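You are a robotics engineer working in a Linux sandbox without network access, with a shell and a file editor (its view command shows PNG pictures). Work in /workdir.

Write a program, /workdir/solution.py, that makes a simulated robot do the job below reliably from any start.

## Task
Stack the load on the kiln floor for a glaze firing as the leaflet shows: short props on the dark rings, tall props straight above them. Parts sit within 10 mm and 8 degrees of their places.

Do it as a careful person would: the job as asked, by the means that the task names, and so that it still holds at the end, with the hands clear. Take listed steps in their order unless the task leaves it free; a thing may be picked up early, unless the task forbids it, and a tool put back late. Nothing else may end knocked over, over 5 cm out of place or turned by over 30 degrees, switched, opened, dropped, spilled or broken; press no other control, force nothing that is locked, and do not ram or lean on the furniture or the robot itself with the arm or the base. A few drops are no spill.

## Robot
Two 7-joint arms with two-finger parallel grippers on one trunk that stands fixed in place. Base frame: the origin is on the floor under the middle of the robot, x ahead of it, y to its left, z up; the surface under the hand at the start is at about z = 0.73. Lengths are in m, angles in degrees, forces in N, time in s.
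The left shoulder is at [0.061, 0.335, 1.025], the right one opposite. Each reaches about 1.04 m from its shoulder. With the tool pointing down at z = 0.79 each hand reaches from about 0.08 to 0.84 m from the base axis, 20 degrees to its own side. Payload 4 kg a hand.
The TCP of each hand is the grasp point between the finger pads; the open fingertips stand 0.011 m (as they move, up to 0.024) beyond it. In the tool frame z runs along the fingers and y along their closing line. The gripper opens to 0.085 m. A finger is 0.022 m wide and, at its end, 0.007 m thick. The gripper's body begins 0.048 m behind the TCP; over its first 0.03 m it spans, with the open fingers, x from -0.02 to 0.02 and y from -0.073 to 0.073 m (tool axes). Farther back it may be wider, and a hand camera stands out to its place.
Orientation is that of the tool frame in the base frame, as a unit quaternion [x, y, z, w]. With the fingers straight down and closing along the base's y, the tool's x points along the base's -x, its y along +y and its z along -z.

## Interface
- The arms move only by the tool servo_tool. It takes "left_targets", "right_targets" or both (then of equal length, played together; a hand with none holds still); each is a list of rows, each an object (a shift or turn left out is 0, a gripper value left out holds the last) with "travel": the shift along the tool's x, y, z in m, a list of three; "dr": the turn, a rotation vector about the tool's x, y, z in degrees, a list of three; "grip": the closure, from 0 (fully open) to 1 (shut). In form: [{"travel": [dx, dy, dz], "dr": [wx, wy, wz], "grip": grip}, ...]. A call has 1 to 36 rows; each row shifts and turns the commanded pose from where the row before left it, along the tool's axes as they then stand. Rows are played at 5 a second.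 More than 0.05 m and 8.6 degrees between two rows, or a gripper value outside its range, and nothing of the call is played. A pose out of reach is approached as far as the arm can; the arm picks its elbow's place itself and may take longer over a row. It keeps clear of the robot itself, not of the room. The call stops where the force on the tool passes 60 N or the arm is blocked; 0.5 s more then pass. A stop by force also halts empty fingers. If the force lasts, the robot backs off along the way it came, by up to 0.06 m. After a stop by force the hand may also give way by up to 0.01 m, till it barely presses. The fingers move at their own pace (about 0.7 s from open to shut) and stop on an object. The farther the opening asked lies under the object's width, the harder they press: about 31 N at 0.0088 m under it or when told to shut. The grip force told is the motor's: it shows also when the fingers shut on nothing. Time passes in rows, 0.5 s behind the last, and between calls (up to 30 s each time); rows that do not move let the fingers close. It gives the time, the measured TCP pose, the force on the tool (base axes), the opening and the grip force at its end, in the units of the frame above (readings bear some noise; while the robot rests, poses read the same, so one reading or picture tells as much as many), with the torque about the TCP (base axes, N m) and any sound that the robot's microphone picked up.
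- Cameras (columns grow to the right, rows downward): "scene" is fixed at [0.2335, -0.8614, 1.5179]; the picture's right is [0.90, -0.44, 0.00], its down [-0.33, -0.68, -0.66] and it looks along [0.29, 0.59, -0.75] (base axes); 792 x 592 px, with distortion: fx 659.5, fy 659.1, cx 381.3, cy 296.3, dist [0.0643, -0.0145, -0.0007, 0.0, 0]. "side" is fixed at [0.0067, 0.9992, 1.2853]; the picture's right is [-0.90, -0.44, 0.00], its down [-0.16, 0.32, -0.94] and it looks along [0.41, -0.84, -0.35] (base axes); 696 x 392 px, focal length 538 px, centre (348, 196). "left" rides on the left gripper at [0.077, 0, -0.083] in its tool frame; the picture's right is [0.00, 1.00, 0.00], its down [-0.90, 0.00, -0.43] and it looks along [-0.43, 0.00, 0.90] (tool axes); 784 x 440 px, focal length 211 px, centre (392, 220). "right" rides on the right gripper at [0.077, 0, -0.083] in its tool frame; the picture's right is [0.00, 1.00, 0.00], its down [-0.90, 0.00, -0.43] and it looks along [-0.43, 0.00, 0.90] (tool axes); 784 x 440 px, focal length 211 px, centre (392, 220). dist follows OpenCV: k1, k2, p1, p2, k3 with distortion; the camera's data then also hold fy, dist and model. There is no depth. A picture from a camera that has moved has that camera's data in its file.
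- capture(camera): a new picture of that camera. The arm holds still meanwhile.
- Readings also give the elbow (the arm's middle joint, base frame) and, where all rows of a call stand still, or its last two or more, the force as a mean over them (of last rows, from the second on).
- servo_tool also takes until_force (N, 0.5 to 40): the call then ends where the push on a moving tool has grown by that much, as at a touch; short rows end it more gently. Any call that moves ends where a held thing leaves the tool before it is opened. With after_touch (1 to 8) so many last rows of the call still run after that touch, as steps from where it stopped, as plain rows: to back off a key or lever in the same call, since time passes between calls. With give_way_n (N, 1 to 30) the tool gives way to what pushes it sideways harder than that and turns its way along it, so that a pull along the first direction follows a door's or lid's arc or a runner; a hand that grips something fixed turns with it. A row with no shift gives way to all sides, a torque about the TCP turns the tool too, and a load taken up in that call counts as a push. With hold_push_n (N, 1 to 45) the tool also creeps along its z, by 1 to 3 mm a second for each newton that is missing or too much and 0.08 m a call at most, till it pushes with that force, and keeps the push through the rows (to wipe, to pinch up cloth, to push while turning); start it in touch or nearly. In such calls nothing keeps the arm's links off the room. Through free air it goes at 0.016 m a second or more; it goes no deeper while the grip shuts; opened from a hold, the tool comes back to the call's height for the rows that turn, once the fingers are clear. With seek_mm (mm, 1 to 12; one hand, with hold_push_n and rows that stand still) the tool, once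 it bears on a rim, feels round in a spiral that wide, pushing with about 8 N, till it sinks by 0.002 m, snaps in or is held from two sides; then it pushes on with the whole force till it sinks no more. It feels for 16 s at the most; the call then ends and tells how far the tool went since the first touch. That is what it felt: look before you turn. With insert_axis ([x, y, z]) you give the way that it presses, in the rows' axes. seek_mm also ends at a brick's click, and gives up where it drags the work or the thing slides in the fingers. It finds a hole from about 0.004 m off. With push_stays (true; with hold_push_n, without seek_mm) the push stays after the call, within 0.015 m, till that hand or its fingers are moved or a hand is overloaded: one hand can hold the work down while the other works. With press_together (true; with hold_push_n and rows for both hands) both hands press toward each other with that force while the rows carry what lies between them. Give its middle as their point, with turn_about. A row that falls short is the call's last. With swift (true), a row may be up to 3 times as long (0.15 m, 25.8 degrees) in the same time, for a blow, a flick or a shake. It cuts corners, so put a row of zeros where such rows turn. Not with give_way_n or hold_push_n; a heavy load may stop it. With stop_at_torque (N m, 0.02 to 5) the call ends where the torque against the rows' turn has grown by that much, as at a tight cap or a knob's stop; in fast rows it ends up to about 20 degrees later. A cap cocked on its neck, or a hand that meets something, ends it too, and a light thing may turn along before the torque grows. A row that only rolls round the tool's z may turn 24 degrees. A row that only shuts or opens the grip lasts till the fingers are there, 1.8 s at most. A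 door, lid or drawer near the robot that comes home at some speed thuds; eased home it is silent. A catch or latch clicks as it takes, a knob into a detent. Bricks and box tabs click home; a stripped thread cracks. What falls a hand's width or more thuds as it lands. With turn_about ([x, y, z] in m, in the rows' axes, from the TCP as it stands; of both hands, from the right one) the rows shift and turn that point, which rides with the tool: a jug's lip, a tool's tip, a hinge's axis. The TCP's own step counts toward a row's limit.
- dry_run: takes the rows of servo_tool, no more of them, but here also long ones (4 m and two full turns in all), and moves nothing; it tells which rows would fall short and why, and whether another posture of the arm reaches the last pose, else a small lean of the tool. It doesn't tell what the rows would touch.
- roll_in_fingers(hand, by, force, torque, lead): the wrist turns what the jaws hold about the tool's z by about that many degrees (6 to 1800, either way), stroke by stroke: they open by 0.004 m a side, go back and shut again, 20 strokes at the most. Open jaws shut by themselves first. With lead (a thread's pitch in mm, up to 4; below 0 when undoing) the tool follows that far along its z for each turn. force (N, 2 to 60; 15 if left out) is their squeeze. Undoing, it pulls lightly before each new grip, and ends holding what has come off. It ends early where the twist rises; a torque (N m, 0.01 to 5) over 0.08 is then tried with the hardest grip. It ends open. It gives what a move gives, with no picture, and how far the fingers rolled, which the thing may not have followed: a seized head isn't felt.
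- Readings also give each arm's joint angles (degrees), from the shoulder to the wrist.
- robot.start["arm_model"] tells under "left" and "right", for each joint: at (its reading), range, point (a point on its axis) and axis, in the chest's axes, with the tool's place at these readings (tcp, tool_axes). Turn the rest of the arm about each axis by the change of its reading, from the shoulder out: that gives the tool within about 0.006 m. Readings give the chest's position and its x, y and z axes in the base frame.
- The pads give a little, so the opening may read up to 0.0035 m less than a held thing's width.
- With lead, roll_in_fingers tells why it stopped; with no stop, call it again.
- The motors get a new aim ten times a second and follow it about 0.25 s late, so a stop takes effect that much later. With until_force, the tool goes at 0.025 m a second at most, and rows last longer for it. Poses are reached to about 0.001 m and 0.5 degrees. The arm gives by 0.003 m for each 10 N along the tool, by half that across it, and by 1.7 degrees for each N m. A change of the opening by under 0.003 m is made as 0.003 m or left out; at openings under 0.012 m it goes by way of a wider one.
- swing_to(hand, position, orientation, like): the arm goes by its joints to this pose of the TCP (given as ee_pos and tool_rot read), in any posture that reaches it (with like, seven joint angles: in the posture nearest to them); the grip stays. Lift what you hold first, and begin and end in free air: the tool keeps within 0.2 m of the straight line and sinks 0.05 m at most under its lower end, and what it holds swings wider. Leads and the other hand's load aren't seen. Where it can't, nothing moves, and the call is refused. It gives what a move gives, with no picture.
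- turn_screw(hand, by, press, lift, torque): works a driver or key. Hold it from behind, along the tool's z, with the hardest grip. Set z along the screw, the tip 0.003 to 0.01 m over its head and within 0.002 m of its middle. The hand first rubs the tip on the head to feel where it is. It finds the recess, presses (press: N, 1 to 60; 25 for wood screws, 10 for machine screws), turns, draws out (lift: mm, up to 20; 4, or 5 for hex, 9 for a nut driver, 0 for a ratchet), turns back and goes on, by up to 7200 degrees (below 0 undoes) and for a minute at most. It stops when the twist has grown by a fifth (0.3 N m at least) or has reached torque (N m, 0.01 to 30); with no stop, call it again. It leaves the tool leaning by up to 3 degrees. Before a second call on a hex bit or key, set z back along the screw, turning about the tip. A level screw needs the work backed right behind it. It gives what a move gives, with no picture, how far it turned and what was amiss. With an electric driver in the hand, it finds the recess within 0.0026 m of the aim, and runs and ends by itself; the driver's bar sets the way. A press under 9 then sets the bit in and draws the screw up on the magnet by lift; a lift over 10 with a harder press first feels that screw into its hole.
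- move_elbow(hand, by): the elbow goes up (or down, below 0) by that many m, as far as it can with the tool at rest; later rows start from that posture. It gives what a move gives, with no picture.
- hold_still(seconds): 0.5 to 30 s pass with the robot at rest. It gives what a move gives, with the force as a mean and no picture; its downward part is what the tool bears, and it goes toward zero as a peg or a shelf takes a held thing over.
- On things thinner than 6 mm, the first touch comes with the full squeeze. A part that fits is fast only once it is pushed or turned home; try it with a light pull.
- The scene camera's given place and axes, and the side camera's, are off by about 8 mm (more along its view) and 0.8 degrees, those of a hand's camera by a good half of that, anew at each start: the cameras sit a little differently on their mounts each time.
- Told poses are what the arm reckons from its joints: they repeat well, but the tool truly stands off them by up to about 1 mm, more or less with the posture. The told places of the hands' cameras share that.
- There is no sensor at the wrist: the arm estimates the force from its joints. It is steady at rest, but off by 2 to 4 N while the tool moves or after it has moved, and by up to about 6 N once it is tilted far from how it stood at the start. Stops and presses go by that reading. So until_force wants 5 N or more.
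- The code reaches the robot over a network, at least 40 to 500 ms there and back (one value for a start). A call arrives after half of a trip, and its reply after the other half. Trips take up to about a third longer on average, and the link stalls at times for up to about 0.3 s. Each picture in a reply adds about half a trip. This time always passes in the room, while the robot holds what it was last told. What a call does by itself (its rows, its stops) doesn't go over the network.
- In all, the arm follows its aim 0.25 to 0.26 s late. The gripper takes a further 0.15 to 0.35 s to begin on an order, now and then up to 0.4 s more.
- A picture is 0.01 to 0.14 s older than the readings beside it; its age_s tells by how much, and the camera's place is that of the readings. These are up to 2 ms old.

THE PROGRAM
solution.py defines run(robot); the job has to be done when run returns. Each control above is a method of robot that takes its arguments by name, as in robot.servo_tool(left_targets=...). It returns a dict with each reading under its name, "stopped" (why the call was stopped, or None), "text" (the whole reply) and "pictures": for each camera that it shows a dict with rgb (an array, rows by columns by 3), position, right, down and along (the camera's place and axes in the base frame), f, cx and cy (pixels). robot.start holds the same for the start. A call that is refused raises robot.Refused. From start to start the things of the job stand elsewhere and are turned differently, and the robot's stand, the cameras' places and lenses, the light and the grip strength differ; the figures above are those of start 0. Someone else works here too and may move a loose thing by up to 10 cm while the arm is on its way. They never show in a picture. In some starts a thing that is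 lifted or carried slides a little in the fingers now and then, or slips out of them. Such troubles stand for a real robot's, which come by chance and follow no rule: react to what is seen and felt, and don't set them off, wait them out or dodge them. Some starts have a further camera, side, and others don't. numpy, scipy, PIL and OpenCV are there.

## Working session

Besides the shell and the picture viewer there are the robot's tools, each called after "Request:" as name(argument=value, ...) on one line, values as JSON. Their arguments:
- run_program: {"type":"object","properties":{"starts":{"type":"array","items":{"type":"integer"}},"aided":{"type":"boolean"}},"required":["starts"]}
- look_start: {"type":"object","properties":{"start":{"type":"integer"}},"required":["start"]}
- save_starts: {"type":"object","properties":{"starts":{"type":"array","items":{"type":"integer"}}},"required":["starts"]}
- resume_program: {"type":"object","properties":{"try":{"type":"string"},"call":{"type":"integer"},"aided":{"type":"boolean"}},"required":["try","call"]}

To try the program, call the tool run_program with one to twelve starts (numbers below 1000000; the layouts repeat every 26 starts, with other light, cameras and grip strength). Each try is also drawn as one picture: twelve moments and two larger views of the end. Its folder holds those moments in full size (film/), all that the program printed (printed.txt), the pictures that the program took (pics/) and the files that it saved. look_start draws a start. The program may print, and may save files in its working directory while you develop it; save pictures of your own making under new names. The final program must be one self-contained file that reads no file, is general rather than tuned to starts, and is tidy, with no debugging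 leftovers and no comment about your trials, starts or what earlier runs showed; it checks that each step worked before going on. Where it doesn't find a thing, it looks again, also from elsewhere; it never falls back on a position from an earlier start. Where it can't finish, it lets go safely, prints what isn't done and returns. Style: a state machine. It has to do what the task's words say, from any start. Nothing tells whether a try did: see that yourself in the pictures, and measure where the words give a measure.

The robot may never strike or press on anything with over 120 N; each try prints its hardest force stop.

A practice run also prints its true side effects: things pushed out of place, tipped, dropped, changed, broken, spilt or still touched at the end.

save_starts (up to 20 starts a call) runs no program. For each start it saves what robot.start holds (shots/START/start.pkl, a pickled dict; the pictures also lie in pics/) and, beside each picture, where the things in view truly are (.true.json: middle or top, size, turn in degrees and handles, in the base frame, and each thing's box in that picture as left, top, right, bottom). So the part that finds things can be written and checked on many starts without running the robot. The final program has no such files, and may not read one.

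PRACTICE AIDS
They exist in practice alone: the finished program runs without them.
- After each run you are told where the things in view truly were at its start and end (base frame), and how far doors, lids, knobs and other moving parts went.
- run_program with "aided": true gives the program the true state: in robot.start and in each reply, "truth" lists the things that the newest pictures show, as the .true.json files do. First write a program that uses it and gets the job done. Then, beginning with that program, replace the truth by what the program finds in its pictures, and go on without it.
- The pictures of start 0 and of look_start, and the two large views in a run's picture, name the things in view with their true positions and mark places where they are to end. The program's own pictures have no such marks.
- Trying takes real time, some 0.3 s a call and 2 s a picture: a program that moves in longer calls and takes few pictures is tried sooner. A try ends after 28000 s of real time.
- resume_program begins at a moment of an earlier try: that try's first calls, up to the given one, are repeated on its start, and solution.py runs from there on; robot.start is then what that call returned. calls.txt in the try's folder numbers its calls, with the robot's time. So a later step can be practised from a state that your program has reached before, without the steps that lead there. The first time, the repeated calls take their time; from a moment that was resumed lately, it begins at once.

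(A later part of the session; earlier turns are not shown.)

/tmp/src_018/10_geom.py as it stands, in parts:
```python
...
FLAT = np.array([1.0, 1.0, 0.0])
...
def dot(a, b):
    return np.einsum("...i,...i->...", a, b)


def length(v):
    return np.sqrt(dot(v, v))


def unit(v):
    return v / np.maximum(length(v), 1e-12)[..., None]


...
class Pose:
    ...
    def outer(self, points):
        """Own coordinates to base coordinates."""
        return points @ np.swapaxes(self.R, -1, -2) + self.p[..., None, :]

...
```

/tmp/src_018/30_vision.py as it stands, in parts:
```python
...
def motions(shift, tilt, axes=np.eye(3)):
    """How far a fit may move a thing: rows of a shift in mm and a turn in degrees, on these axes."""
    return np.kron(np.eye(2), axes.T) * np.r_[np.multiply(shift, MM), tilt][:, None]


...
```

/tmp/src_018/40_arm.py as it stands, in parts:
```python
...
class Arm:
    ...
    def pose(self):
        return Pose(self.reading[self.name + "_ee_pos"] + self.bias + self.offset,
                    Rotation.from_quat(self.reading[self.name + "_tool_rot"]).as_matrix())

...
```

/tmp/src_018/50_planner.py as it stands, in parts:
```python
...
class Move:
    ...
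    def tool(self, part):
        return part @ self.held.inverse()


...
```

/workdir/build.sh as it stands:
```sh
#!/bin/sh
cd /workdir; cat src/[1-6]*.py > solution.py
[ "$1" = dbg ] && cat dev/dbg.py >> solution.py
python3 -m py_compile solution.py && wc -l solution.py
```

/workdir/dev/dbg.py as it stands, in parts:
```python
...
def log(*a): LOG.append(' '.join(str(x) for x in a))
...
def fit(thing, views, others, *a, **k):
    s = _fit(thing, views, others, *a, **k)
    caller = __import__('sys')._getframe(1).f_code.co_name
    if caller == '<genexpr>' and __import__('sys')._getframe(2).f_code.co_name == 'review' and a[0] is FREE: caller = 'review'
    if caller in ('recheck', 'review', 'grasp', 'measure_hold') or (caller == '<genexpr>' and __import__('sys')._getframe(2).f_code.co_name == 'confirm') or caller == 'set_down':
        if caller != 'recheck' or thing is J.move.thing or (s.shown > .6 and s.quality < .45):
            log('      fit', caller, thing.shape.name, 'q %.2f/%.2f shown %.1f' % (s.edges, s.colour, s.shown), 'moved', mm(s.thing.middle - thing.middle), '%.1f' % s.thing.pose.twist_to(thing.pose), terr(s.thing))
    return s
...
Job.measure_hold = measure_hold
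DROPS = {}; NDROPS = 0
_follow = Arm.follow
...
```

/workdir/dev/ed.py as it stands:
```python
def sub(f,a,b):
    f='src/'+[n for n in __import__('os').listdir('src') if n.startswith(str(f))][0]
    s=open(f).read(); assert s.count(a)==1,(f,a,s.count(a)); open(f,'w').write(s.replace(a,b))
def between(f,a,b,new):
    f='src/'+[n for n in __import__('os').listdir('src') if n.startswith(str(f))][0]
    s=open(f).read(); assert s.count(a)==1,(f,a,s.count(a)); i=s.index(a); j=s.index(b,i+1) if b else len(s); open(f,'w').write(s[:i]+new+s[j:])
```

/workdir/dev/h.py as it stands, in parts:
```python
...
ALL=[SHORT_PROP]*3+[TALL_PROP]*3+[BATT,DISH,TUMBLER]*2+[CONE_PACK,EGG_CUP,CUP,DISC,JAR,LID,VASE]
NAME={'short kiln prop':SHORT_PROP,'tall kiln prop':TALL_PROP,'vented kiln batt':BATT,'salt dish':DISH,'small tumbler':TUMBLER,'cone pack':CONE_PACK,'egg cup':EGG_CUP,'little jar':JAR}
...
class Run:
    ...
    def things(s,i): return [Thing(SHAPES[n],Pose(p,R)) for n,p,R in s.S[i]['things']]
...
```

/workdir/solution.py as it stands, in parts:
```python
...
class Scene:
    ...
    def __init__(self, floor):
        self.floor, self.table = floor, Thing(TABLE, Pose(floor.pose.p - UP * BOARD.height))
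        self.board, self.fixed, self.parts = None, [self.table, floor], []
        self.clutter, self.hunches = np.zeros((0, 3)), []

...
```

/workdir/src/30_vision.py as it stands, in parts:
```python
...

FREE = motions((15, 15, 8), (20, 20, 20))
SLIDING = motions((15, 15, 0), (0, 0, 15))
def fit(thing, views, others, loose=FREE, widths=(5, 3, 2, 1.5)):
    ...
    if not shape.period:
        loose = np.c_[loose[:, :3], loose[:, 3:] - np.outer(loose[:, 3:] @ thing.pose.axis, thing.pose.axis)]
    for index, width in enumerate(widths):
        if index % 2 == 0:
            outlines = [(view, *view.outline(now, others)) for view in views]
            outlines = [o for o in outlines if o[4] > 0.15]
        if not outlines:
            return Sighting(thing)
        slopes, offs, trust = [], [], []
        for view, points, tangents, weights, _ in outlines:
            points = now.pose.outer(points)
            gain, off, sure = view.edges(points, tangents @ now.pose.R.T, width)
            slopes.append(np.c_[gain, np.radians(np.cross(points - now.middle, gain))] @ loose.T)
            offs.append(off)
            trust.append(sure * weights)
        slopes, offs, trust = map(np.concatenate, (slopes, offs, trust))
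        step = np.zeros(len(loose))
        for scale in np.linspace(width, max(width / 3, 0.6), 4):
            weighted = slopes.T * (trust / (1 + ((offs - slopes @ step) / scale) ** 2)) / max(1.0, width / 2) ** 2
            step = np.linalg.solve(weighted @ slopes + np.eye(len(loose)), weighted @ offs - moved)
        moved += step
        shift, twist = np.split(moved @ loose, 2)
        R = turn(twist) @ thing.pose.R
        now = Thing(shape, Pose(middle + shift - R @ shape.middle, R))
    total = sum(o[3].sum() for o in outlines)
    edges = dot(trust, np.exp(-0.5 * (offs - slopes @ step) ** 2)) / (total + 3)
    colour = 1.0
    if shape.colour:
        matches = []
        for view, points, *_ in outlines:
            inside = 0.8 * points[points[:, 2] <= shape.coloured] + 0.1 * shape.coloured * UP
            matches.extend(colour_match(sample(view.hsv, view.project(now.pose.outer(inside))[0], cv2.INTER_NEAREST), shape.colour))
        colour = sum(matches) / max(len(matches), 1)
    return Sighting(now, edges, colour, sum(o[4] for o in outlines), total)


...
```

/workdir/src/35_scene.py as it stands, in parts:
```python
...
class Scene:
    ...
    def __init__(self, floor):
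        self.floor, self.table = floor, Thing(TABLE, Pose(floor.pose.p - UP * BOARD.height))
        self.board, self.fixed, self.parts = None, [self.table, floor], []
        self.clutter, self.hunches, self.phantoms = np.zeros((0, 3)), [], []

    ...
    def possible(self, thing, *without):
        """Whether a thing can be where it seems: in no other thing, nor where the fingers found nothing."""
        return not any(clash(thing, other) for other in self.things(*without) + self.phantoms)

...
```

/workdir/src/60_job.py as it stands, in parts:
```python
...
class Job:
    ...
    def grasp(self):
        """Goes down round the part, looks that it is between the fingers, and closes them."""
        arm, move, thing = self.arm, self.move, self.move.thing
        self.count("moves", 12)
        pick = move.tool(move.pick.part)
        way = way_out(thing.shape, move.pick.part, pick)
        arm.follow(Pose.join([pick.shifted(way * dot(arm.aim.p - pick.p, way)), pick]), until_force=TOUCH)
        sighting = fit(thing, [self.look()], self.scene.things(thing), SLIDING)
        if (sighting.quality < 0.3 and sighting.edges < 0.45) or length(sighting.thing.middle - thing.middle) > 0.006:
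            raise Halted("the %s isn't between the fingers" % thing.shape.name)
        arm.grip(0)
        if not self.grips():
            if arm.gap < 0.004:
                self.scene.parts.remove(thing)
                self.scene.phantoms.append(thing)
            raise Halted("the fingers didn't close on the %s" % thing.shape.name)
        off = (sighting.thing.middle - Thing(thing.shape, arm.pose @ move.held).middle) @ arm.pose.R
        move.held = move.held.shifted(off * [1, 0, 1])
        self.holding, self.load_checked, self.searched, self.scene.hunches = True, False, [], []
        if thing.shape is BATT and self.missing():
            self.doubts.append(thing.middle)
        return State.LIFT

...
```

```bash
cd /workdir && grep -n "tall prop\|!!" runs/018_start55/log.txt | tail -75 | cut -c1-165 | head -60
```

```text
497:      fit review tall prop q 0.26/0.54 shown 3.0 moved [-2.5,0.5,1.4] 7.0  err[-2.2,5.5,-25.1] tilt 73/81
519:      fit review tall prop q 0.41/0.98 shown 2.8 moved [0.6,-0.6,-2.7] 2.3  err[-39.1,97.0,-48.7] tilt 92/81
521:  missing ['tall prop', 'cup']
546:  plan tall prop [239.7,-489.6,742.6] tilt 92 right  [374.2,-117.0,837.0] cost 6.7+3.0 lean 43/45 open 24/24 ease 36/22
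550:      fit recheck tall prop q 0.71/0.98 shown 1.0 moved [-0.1,-0.5,0.0] 1.0  err[-0.4,-2.2,-0.4] tilt 92/90
552:      fit recheck tall prop q 0.73/0.95 shown 1.0 moved [-0.1,-0.3,0.0] 0.3  err[-0.5,-2.5,-0.4] tilt 92/90
555:      fit grasp tall prop q 0.58/0.89 shown 1.0 moved [-0.6,0.8,0.0] 1.2  err[-1.1,-1.7,-0.4] tilt 92/90
560:      fit measure_hold tall prop q 0.47/0.87 shown 0.8 moved [-0.7,0.0,-0.5] 0.0  err[-1.5,-2.0,-0.1] tilt 89/90
564:      fit measure_hold tall prop q 0.67/0.88 shown 0.8 moved [0.2,-0.0,-0.1] 0.0  err[-0.3,3.4,-1.9] tilt 88/90
569:      fit recheck tall prop q 0.54/1.00 shown 1.0 moved [-0.6,3.3,0.0] 0.2  err[-1.1,7.9,-0.4] tilt 88/90
573:  plan tall prop [238.9,-487.1,742.6] tilt 88 right  [374.2,-117.0,837.0] cost 6.7+3.0 lean 43/45 open 24/24 ease 35/22
577:      fit recheck tall prop q 0.51/1.00 shown 1.0 moved [0.0,-2.4,0.0] 0.3  err[-1.1,5.4,-0.4] tilt 88/90
579:      fit recheck tall prop q 0.60/0.95 shown 1.0 moved [-0.1,-2.8,0.0] 0.5  err[-1.2,2.6,-0.4] tilt 88/90
582:      fit grasp tall prop q 0.58/0.91 shown 1.0 moved [-0.5,-5.2,0.0] 1.1  err[-1.7,-2.6,-0.4] tilt 88/90
587:      fit measure_hold tall prop q 0.62/0.89 shown 0.8 moved [0.1,-0.0,-1.7] 0.0  err[-1.0,-2.2,-1.9] tilt 88/90
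593:      fit measure_hold tall prop q 0.67/0.98 shown 0.8 moved [0.1,0.1,-8.3] 0.0  err[2.4,-2.7,-3.0] tilt 0/2
598:      fit recheck tall prop q 0.77/1.00 shown 1.0 moved [-3.9,2.6,0.0] 0.0  err[0.3,-1.4,0.5] tilt 0/0
602:  plan tall prop [370.3,-114.4,866.5] tilt 0 right  [374.2,-117.0,837.0] cost 0.5+0.4 lean 0/0 open 24/24 ease 30/31
605:      fit recheck tall prop q 0.70/0.93 shown 1.0 moved [-0.7,1.0,0.0] 0.0  err[-0.4,-0.4,0.5] tilt 0/0
608:      fit grasp tall prop q 0.70/0.96 shown 1.0 moved [-0.2,-0.1,0.0] 0.0  err[-0.6,-0.5,0.5] tilt 0/0
613:      fit measure_hold tall prop q 0.57/0.93 shown 0.6 moved [-0.1,-0.4,-0.4] 0.0  err[-1.5,-0.6,0.7] tilt 0/0
619:      fit measure_hold tall prop q 0.59/0.90 shown 0.6 moved [0.0,-0.2,0.0] 0.0  err[1.1,-0.6,0.4] tilt 0/1
624:      fit recheck tall prop q 0.69/0.93 shown 1.0 moved [-0.5,-1.0,0.0] 0.0  err[0.6,-1.0,0.5] tilt 0/0
628:  plan tall prop [188.4,-144.6,744.6] tilt 91 left VIA [268.0,-147.8,753.9] cost 3.0+1.4 lean 15/0 open 23/23 ease 23/29
632:      fit recheck tall prop q 0.47/0.79 shown 1.0 moved [-2.0,-0.8,0.0] 0.2  err[-45.6,-91.4,-41.4] tilt 91/81
634:      fit recheck tall prop q 0.40/0.77 shown 1.0 moved [-1.7,0.6,0.0] 0.5  err[-47.2,-90.7,-41.4] tilt 91/81
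640:      fit review tall prop q 0.44/0.89 shown 3.0 moved [2.0,1.5,1.0] 4.0  err[-43.6,-89.9,-40.4] tilt 88/81
646:  plan tall prop [188.3,-178.3,746.0] tilt 93 left VIA [277.1,-125.9,753.9] cost 6.8+0.8 lean 15/0 open 24/24 ease 25/29
673:      fit recheck tall prop q 0.32/0.71 shown 1.0 moved [1.7,1.3,0.0] 2.5  err[-42.0,-123.0,-40.0] tilt 93/81
678:  plan tall prop [188.3,-178.3,746.0] tilt 93 left  [468.2,-51.0,837.0] cost 12.7+3.9 lean 31/60 open 24/24 ease 23/32
680:  plan tall prop [188.3,-178.3,746.0] tilt 93 left VIA [276.1,233.1,753.9] cost 1.4+2.2 lean 3/30 open 23/23 ease 28/25
684:      fit recheck tall prop q 0.60/0.96 shown 1.0 moved [-0.2,0.1,0.0] 0.2  err[-43.9,-124.2,-40.0] tilt 93/81
686:      fit recheck tall prop q 0.39/0.73 shown 1.0 moved [-1.4,0.8,0.0] 0.4  err[-45.3,-123.5,-40.0] tilt 93/81
692:      fit review tall prop q 0.48/0.87 shown 3.0 moved [0.5,4.0,0.3] 4.7  err[-43.3,-120.2,-39.8] tilt 88/81
698:  plan tall prop [188.7,-173.8,746.1] tilt 88 right  [468.2,-51.0,837.0] cost 9.2+4.7 lean 31/60 open 24/24 ease 13/25
701:  plan tall prop [188.7,-173.8,746.1] tilt 88 right  [468.2,-51.0,837.0] cost 15.2+3.8 lean 31/60 open 24/24 ease 11/42
704:  plan tall prop [188.7,-173.8,746.1] tilt 88 right  [468.2,-51.0,837.0] cost 16.6+4.1 lean 31/60 open 24/24 ease 13/25
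707:  plan tall prop [188.7,-173.8,746.1] tilt 88 left VIA [307.1,264.1,753.9] cost 1.8+3.7 lean 2/30 open 23/23 ease 36/12
711:      fit recheck tall prop q 0.61/1.00 shown 1.0 moved [-0.9,1.6,0.0] 0.1  err[-44.2,-118.2,-39.9] tilt 88/81
713:      fit recheck tall prop q 0.44/0.70 shown 1.0 moved [-1.8,0.7,0.0] 0.3  err[-45.9,-117.5,-39.9] tilt 88/81
716:      fit grasp tall prop q 0.39/0.71 shown 1.0 moved [-0.9,-1.9,0.0] 0.9  err[-46.9,-119.4,-39.9] tilt 88/81
718:  !! Halted the fingers didn't close on the tall prop
726:      fit review tall prop q 0.46/0.88 shown 3.0 moved [2.2,2.7,0.7] 2.0  err[-43.7,-114.8,-39.2] tilt 86/81
731:  plan tall prop [186.6,-251.3,742.9] tilt 92 left VIA [276.1,233.1,753.9] cost 1.8+2.2 lean 2/30 open 23/23 ease 38/25
735:      fit recheck tall prop q 0.69/1.00 shown 1.0 moved [2.6,-3.4,0.0] 0.5  err[-42.8,-200.7,-43.1] tilt 92/81
737:      fit recheck tall prop q 0.41/0.85 shown 1.0 moved [-1.3,-0.7,0.0] 0.7  err[-44.1,-201.5,-43.1] tilt 92/81
748:      fit review tall prop q 0.73/1.00 shown 3.0 moved [0.6,0.1,-2.3] 1.6  err[-42.2,-200.7,-45.3] tilt 91/81
754:  plan tall prop [189.8,-254.7,740.7] tilt 91 left VIA [276.1,233.1,753.9] cost 2.3+2.2 lean 1/30 open 23/23 ease 41/25
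758:  plan tall prop [189.8,-254.7,740.7] tilt 91 left VIA [276.1,233.1,753.9] cost 10.0+2.1 lean 30/30 open 23/23 ease 37/25
762:  plan tall prop [189.8,-254.7,740.7] tilt 91 left VIA [276.1,233.1,753.9] cost 10.0+2.1 lean 30/30 open 23/23 ease 37/25
765:  plan tall prop [189.8,-254.7,740.7] tilt 91 left VIA [276.1,233.1,753.9] cost 10.5+2.1 lean 30/30 open 23/23 ease 39/25
769:      fit recheck tall prop q 0.66/1.00 shown 1.0 moved [2.9,-2.9,0.0] 0.6  err[-39.2,-203.6,-45.3] tilt 91/81
771:      fit recheck tall prop q 0.62/1.00 shown 1.0 moved [0.6,-2.7,0.0] 0.6  err[-38.6,-206.3,-45.3] tilt 91/81
773:  plan tall prop [193.4,-260.3,740.7] tilt 91 left VIA [276.1,233.1,753.9] cost 12.2+2.1 lean 30/30 open 23/23 ease 39/25
777:      fit recheck tall prop q 0.53/1.00 shown 1.0 moved [-0.2,-1.6,0.0] 0.5  err[-38.8,-208.0,-45.3] tilt 91/81
779:      fit recheck tall prop q 0.62/1.00 shown 1.0 moved [-0.2,-2.3,0.0] 0.9  err[-39.0,-210.3,-45.3] tilt 91/81
782:      fit grasp tall prop q 0.55/0.98 shown 1.0 moved [0.4,-1.4,0.0] 1.4  err[-38.7,-211.6,-45.3] tilt 91/81
784:  !! Halted the fingers didn't close on the tall prop
791:      fit review tall prop q 0.44/0.96 shown 2.6 moved [-0.2,-0.8,-5.5] 6.7  err[-39.2,-211.1,-50.9] tilt 97/81
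792:  missing ['tall prop', 'cup']
```

```bash
cd /workdir && python3 - <<'E'
exec(open('dev/ed.py').read())
sub(30,'''        slopes, offs, trust = [], [], []
        for view, points, tangents, weights, _ in outlines:
            points = now.pose.outer(points)
            gain, off, sure = view.edges(points, tangents @ now.pose.R.T, width)
            slopes.append(np.c_[gain, np.radians(np.cross(points - now.middle, gain))] @ loose.T)
            offs.append(off)
            trust.append(sure * weights)
        slopes, offs, trust = map(np.concatenate, (slopes, offs, trust))
''','''        found = [view.edges(now.pose.outer(points), tangents @ now.pose.R.T, width) for view, points, tangents, *_ in outlines]
        gains, offs, sure = map(np.concatenate, zip(*found))
        points, weights = (np.concatenate([o[i] for o in outlines]) for i in (1, 3))
        slopes = np.c_[gains, np.radians(np.cross(now.pose.outer(points) - now.middle, gains))] @ loose.T
        trust = sure * weights
''')
sub(30,'''    total = sum(o[3].sum() for o in outlines)
    edges = dot(trust, np.exp(-0.5 * (offs - slopes @ step) ** 2)) / (total + 3)
''','''    matched = trust * np.exp(-0.5 * (offs - slopes @ step) ** 2)
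    edges = matched.sum() / (weights.sum() + 3)
    some, every = ((unit(gains).T * w) @ unit(gains) + np.eye(3) for w in (matched, weights))
    WORST.append(np.linalg.eigvals(np.linalg.solve(every, some)).real.min())
''')
sub(30,"sum(o[4] for o in outlines), total)","sum(o[4] for o in outlines), weights.sum())")
sub(30,"FREE = motions(","WORST = []\nFREE = motions(")
E
cat > dev/t12.py <<'E'
exec(open('dev/h.py').read())
import collections
out=[]
for run in sys.argv[1:]:
    R=Run(run);i=0
    while i<len(R.S)-3:
        if [s['state'] for s in R.S[i:i+3]]==['inspect']*3 and len({len(s['things']) for s in R.S[i:i+3]})==1:
            V=[R.view(j) for j in range(i,i+3)];T=R.things(min(i+3,len(R.S)-1));c=np.mean([v.tool.p+.11*v.tool.axis for v in V],0)
            for t in T:
                if t.shape in ALL and length((t.middle-c)*FLAT)<.11:
                    s=fit(t,V,[o for o in T if o is not t])
                    if s.shown>1.2 and s.quality>.35:
                        tr=[length(s.thing.middle-q['centre']) for v in V for q in v.truth if NAME.get(q['name']) is t.shape]
                        out.append((t.shape.name,t.tilt>45,s.quality,WORST[-1],s.edges,min(tr,default=9 if t.shape in NAME.values() else 0),run,i))
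            i+=3
        else: i+=1
good=[o for o in out if o[5]<.008]
for k in sorted({o[:2] for o in good}):
    g=np.array([o[2:5] for o in good if o[:2]==k]);print(k,len(g),'worst',np.percentile(g[:,1],[0,10,50]).round(2),'ratio',np.percentile(g[:,1]/g[:,2],[0,10,50]).round(2))
for o in out:
    if o[5]>=.008: print(o[0],o[1],np.round(o[2:6],2),o[6:])
E
python3 dev/t12.py 018_start5{2,3,4,5,6,7,8,9} 018_start6{0,1} 020_start108 020_start112
```

```text
('batt', np.False_) 27 worst [0.47 0.6  0.73] ratio [0.89 0.91 0.95]
('batt', np.True_) 9 worst [0.77 0.79 0.85] ratio [0.91 0.96 1.01]
('cone pack', np.False_) 31 worst [0.47 0.51 0.59] ratio [0.79 0.84 0.89]
('cup', np.False_) 3 worst [0.86 0.86 0.88] ratio [1.   1.   1.01]
('disc', np.False_) 9 worst [0.71 0.72 0.75] ratio [0.95 0.96 1.  ]
('egg cup', np.False_) 22 worst [0.66 0.74 0.81] ratio [0.9  0.97 0.99]
('jar', np.False_) 15 worst [0.69 0.76 0.82] ratio [0.97 0.98 0.99]
('jar', np.True_) 1 worst [0.88 0.88 0.88] ratio [1. 1. 1.]
('lid', np.False_) 16 worst [0.72 0.74 0.81] ratio [0.93 0.95 0.98]
('salt dish', np.False_) 50 worst [0.5  0.65 0.78] ratio [0.86 0.89 0.97]
('salt dish', np.True_) 3 worst [0.45 0.47 0.55] ratio [0.72 0.75 0.87]
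('short prop', np.False_) 71 worst [0.62 0.71 0.78] ratio [0.9  0.93 0.98]
('short prop', np.True_) 2 worst [0.66 0.67 0.69] ratio [0.94 0.94 0.96]
('tall prop', np.False_) 51 worst [0.57 0.71 0.8 ] ratio [0.94 0.95 0.98]
('tall prop', np.True_) 8 worst [0.64 0.64 0.69] ratio [0.85 0.85 0.95]
('tumbler', np.False_) 43 worst [0.36 0.6  0.78] ratio [0.67 0.9  0.97]
('tumbler', np.True_) 10 worst [0.63 0.67 0.75] ratio [0.89 0.93 0.94]
('vase', np.False_) 7 worst [0.66 0.7  0.75] ratio [0.92 0.95 0.98]
tall prop True [0.56 0.29 0.56 0.01] ('018_start55', 140)
tall prop True [0.48 0.33 0.48 0.03] ('018_start55', 149)
tall prop True [0.48 0.13 0.48 0.12] ('018_start55', 164)
tall prop True [0.47 0.2  0.47 0.11] ('018_start55', 182)
tall prop True [0.45 0.22 0.45 0.14] ('018_start55', 216)
tall prop True [0.48 0.29 0.48 0.13] ('018_start55', 226)
tall prop True [0.5  0.19 0.5  0.21] ('018_start55', 232)
tall prop True [0.71 0.19 0.71 0.21] ('018_start55', 237)
tall prop True [0.51 0.17 0.51 0.14] ('018_start55', 248)
batt False [0.44 0.31 0.46 0.01] ('018_start59', 125)
tall prop False [0.42 0.39 0.44 0.01] ('018_start59', 125)
tall prop True [0.49 0.24 0.63 0.08] ('018_start59', 125)
tall prop True [0.45 0.2  0.61 0.08] ('018_start59', 125)
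tumbler True [0.49 0.45 0.49 0.01] ('018_start59', 158)
tall prop True [0.44 0.16 0.6  0.08] ('018_start59', 162)
tall prop True [0.44 0.29 0.67 0.08] ('018_start59', 162)
tumbler False [0.53 0.47 0.53 0.01] ('018_start59', 162)
```

```bash
cd /workdir && python3 - <<'E'
exec(open('dev/ed.py').read())
sub(30,"WORST = []\n","")
sub(30,'''    edges = matched.sum() / (weights.sum() + 3)
    some, every = ((unit(gains).T * w) @ unit(gains) + np.eye(3) for w in (matched, weights))
    WORST.append(np.linalg.eigvals(np.linalg.solve(every, some)).real.min())
''','''    edges = matched.sum() / (weights.sum() + 3)
    if len(outlines) > 1:
        # An outline has to match in every direction, which one along a mere straight edge doesn't.
        some, every = ((unit(gains).T * share) @ unit(gains) + np.eye(3) for share in (matched, weights))
        edges = min(edges, 1.35 * np.linalg.eigvals(np.linalg.solve(every, some)).real.min())
''')
sub(35,"self.clutter, self.hunches, self.phantoms = np.zeros((0, 3)), [], []","self.clutter, self.hunches = np.zeros((0, 3)), []")
sub(35,'''seems: in no other thing, nor where the fingers found nothing."""''','''seems, without lying in another."""''')
sub(35," + self.phantoms)",")")
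sub(60,'''            if arm.gap < 0.004:
                self.scene.parts.remove(thing)
                self.scene.phantoms.append(thing)
''','')
E
cat dev/t4.py
```

```text
exec(open('dev/h.py').read())
def job(run):
    T,V,fl=loadcal(run);S=[v for v in V if v.tag in('sur','first','cal')];t0=time.time()
    sc=Scene(fl);ok=sc.find_fixtures([v for v in S if v.tag!='cal']);t1=time.time()
    got=sc.find(ALL,S,grid(sc.board.pose.p+[.04,0,0],(.26,.62),.003));t2=time.time();rest=list((Counter(ALL)-Counter(t.shape for t in sc.parts)).elements())
    for s in got: s.thing.sighting=s
    out=f'{run} {ok} clutter {len(sc.clutter)} t {t1-t0:.0f} {t2-t1:.0f} missing {[s.name for s in rest]} minq '+' '.join(f'{t.shape.name}:{t.sighting.edges:.2f}/{t.sighting.colour:.2f}' for t in sorted(sc.parts,key=lambda t:t.sighting.quality)[:3])
    for t in T:
        if t['name'] in NAME:
            c=[p for p in sc.parts if p.shape is NAME[t['name']]]
            if not c: continue
            p=min(c,key=lambda p:length(p.middle-t['centre']));e=(p.middle-t['centre'])*1000
            de=wrap(heading(p.pose.R[:,0])-t['yaw'],p.shape.period) if p.shape.period else 0
            if length(e)>4.5 or abs(wrap(p.tilt-t['tilt'],180))>4 or abs(de)>3: out+=f"\n    {t['name']} {t['centre']} err {e.round(1)} tilt {p.tilt:.0f}/{t['tilt']} yaw {de:.0f} q {p.sighting.edges:.2f}/{p.sighting.colour:.2f}"
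    dump(sc,run);return out
if __name__=='__main__':
    cv2.setNumThreads(1)
    import multiprocessing as mp
    with mp.get_context('fork').Pool(2) as P:
        for o in P.imap(job,[r for r in RUNS if len(sys.argv)<2 or r.split('start')[1] in sys.argv[1:]]): print(o,flush=True)
```

```bash
cd /workdir && sed -i 's/(.26,.62),.003));t2/(.26,.62),.003),SEEN);t2/' dev/t4.py && timeout 570 python3 dev/t4.py 2>&1 | cut -c1-220
```

```text
008_start1 True clutter 1343 t 2 15 missing [] minq cone pack:0.51/0.65 short prop:0.55/0.80 short prop:0.55/0.76
    salt dish [0.33, 0.483, 0.752] err [-3.7 -0.   1.2] tilt 175/0 yaw 0 q 0.67/0.92
    cone pack [0.215, 0.341, 0.756] err [-1.1 -2.7  1.4] tilt 0/0 yaw 4 q 0.51/0.65
008_start3 True clutter 885 t 2 14 missing [] minq tall prop:0.59/0.97 cup:0.61/0.93 cone pack:0.61/0.81
012_start2 True clutter 929 t 2 13 missing [] minq cone pack:0.54/0.86 vase:0.61/0.97 cup:0.63/0.93
012_start4 True clutter 1433 t 2 13 missing [] minq cone pack:0.56/0.75 lid:0.70/1.00 batt:0.72/0.90
012_start6 True clutter 1142 t 2 14 missing [] minq cone pack:0.59/0.85 cup:0.62/0.95 tall prop:0.64/0.88
012_start8 True clutter 1073 t 2 15 missing [] minq cone pack:0.58/0.88 vase:0.69/0.96 batt:0.74/0.81
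012_start9 True clutter 1135 t 2 15 missing [] minq cone pack:0.57/0.92 tall prop:0.58/0.96 vase:0.64/0.99
012_start11 True clutter 831 t 2 15 missing [] minq cone pack:0.61/0.72 tall prop:0.62/0.93 tall prop:0.66/0.96
012_start13 True clutter 1083 t 2 15 missing ['tall prop'] minq cone pack:0.47/0.85 tall prop:0.60/0.96 vase:0.64/0.89
    tall kiln prop [0.641, -0.223, 0.743] err [-113.9 -169.6   19.4] tilt 0/90 yaw 0 q 0.60/0.96
012_start15 True clutter 975 t 2 14 missing [] minq cone pack:0.56/0.84 short prop:0.64/0.85 tall prop:0.70/0.97
012_start16 True clutter 969 t 2 15 missing [] minq cone pack:0.59/0.78 vase:0.66/0.95 short prop:0.70/0.92
012_start20 True clutter 1122 t 2 15 missing [] minq cone pack:0.67/0.87 vase:0.67/0.97 cup:0.75/0.93
```

```bash
cd /workdir && sed -i 's/NDROPS = 0/NDROPS = 2/' dev/dbg.py && ./build.sh dbg && cat > dev/sum.sh <<'E'
#!/bin/sh
for d in runs/$1_*; do echo "$d: plans $(grep -c '^  plan' $d/log.txt) grasps $(grep -c '^GRASP' $d/log.txt) surveys $(grep -c '^SURVEY' $d/log.txt) looks $(grep -c 'pic ' $d/log.txt) | $(grep 'TEST DROP\|!!' $d/log.txt | grep -v 'Halted test' | cut -c3-75 | tr '\n' ';')"; done
E
chmod +x dev/sum.sh
```

```text
1867 solution.py
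```

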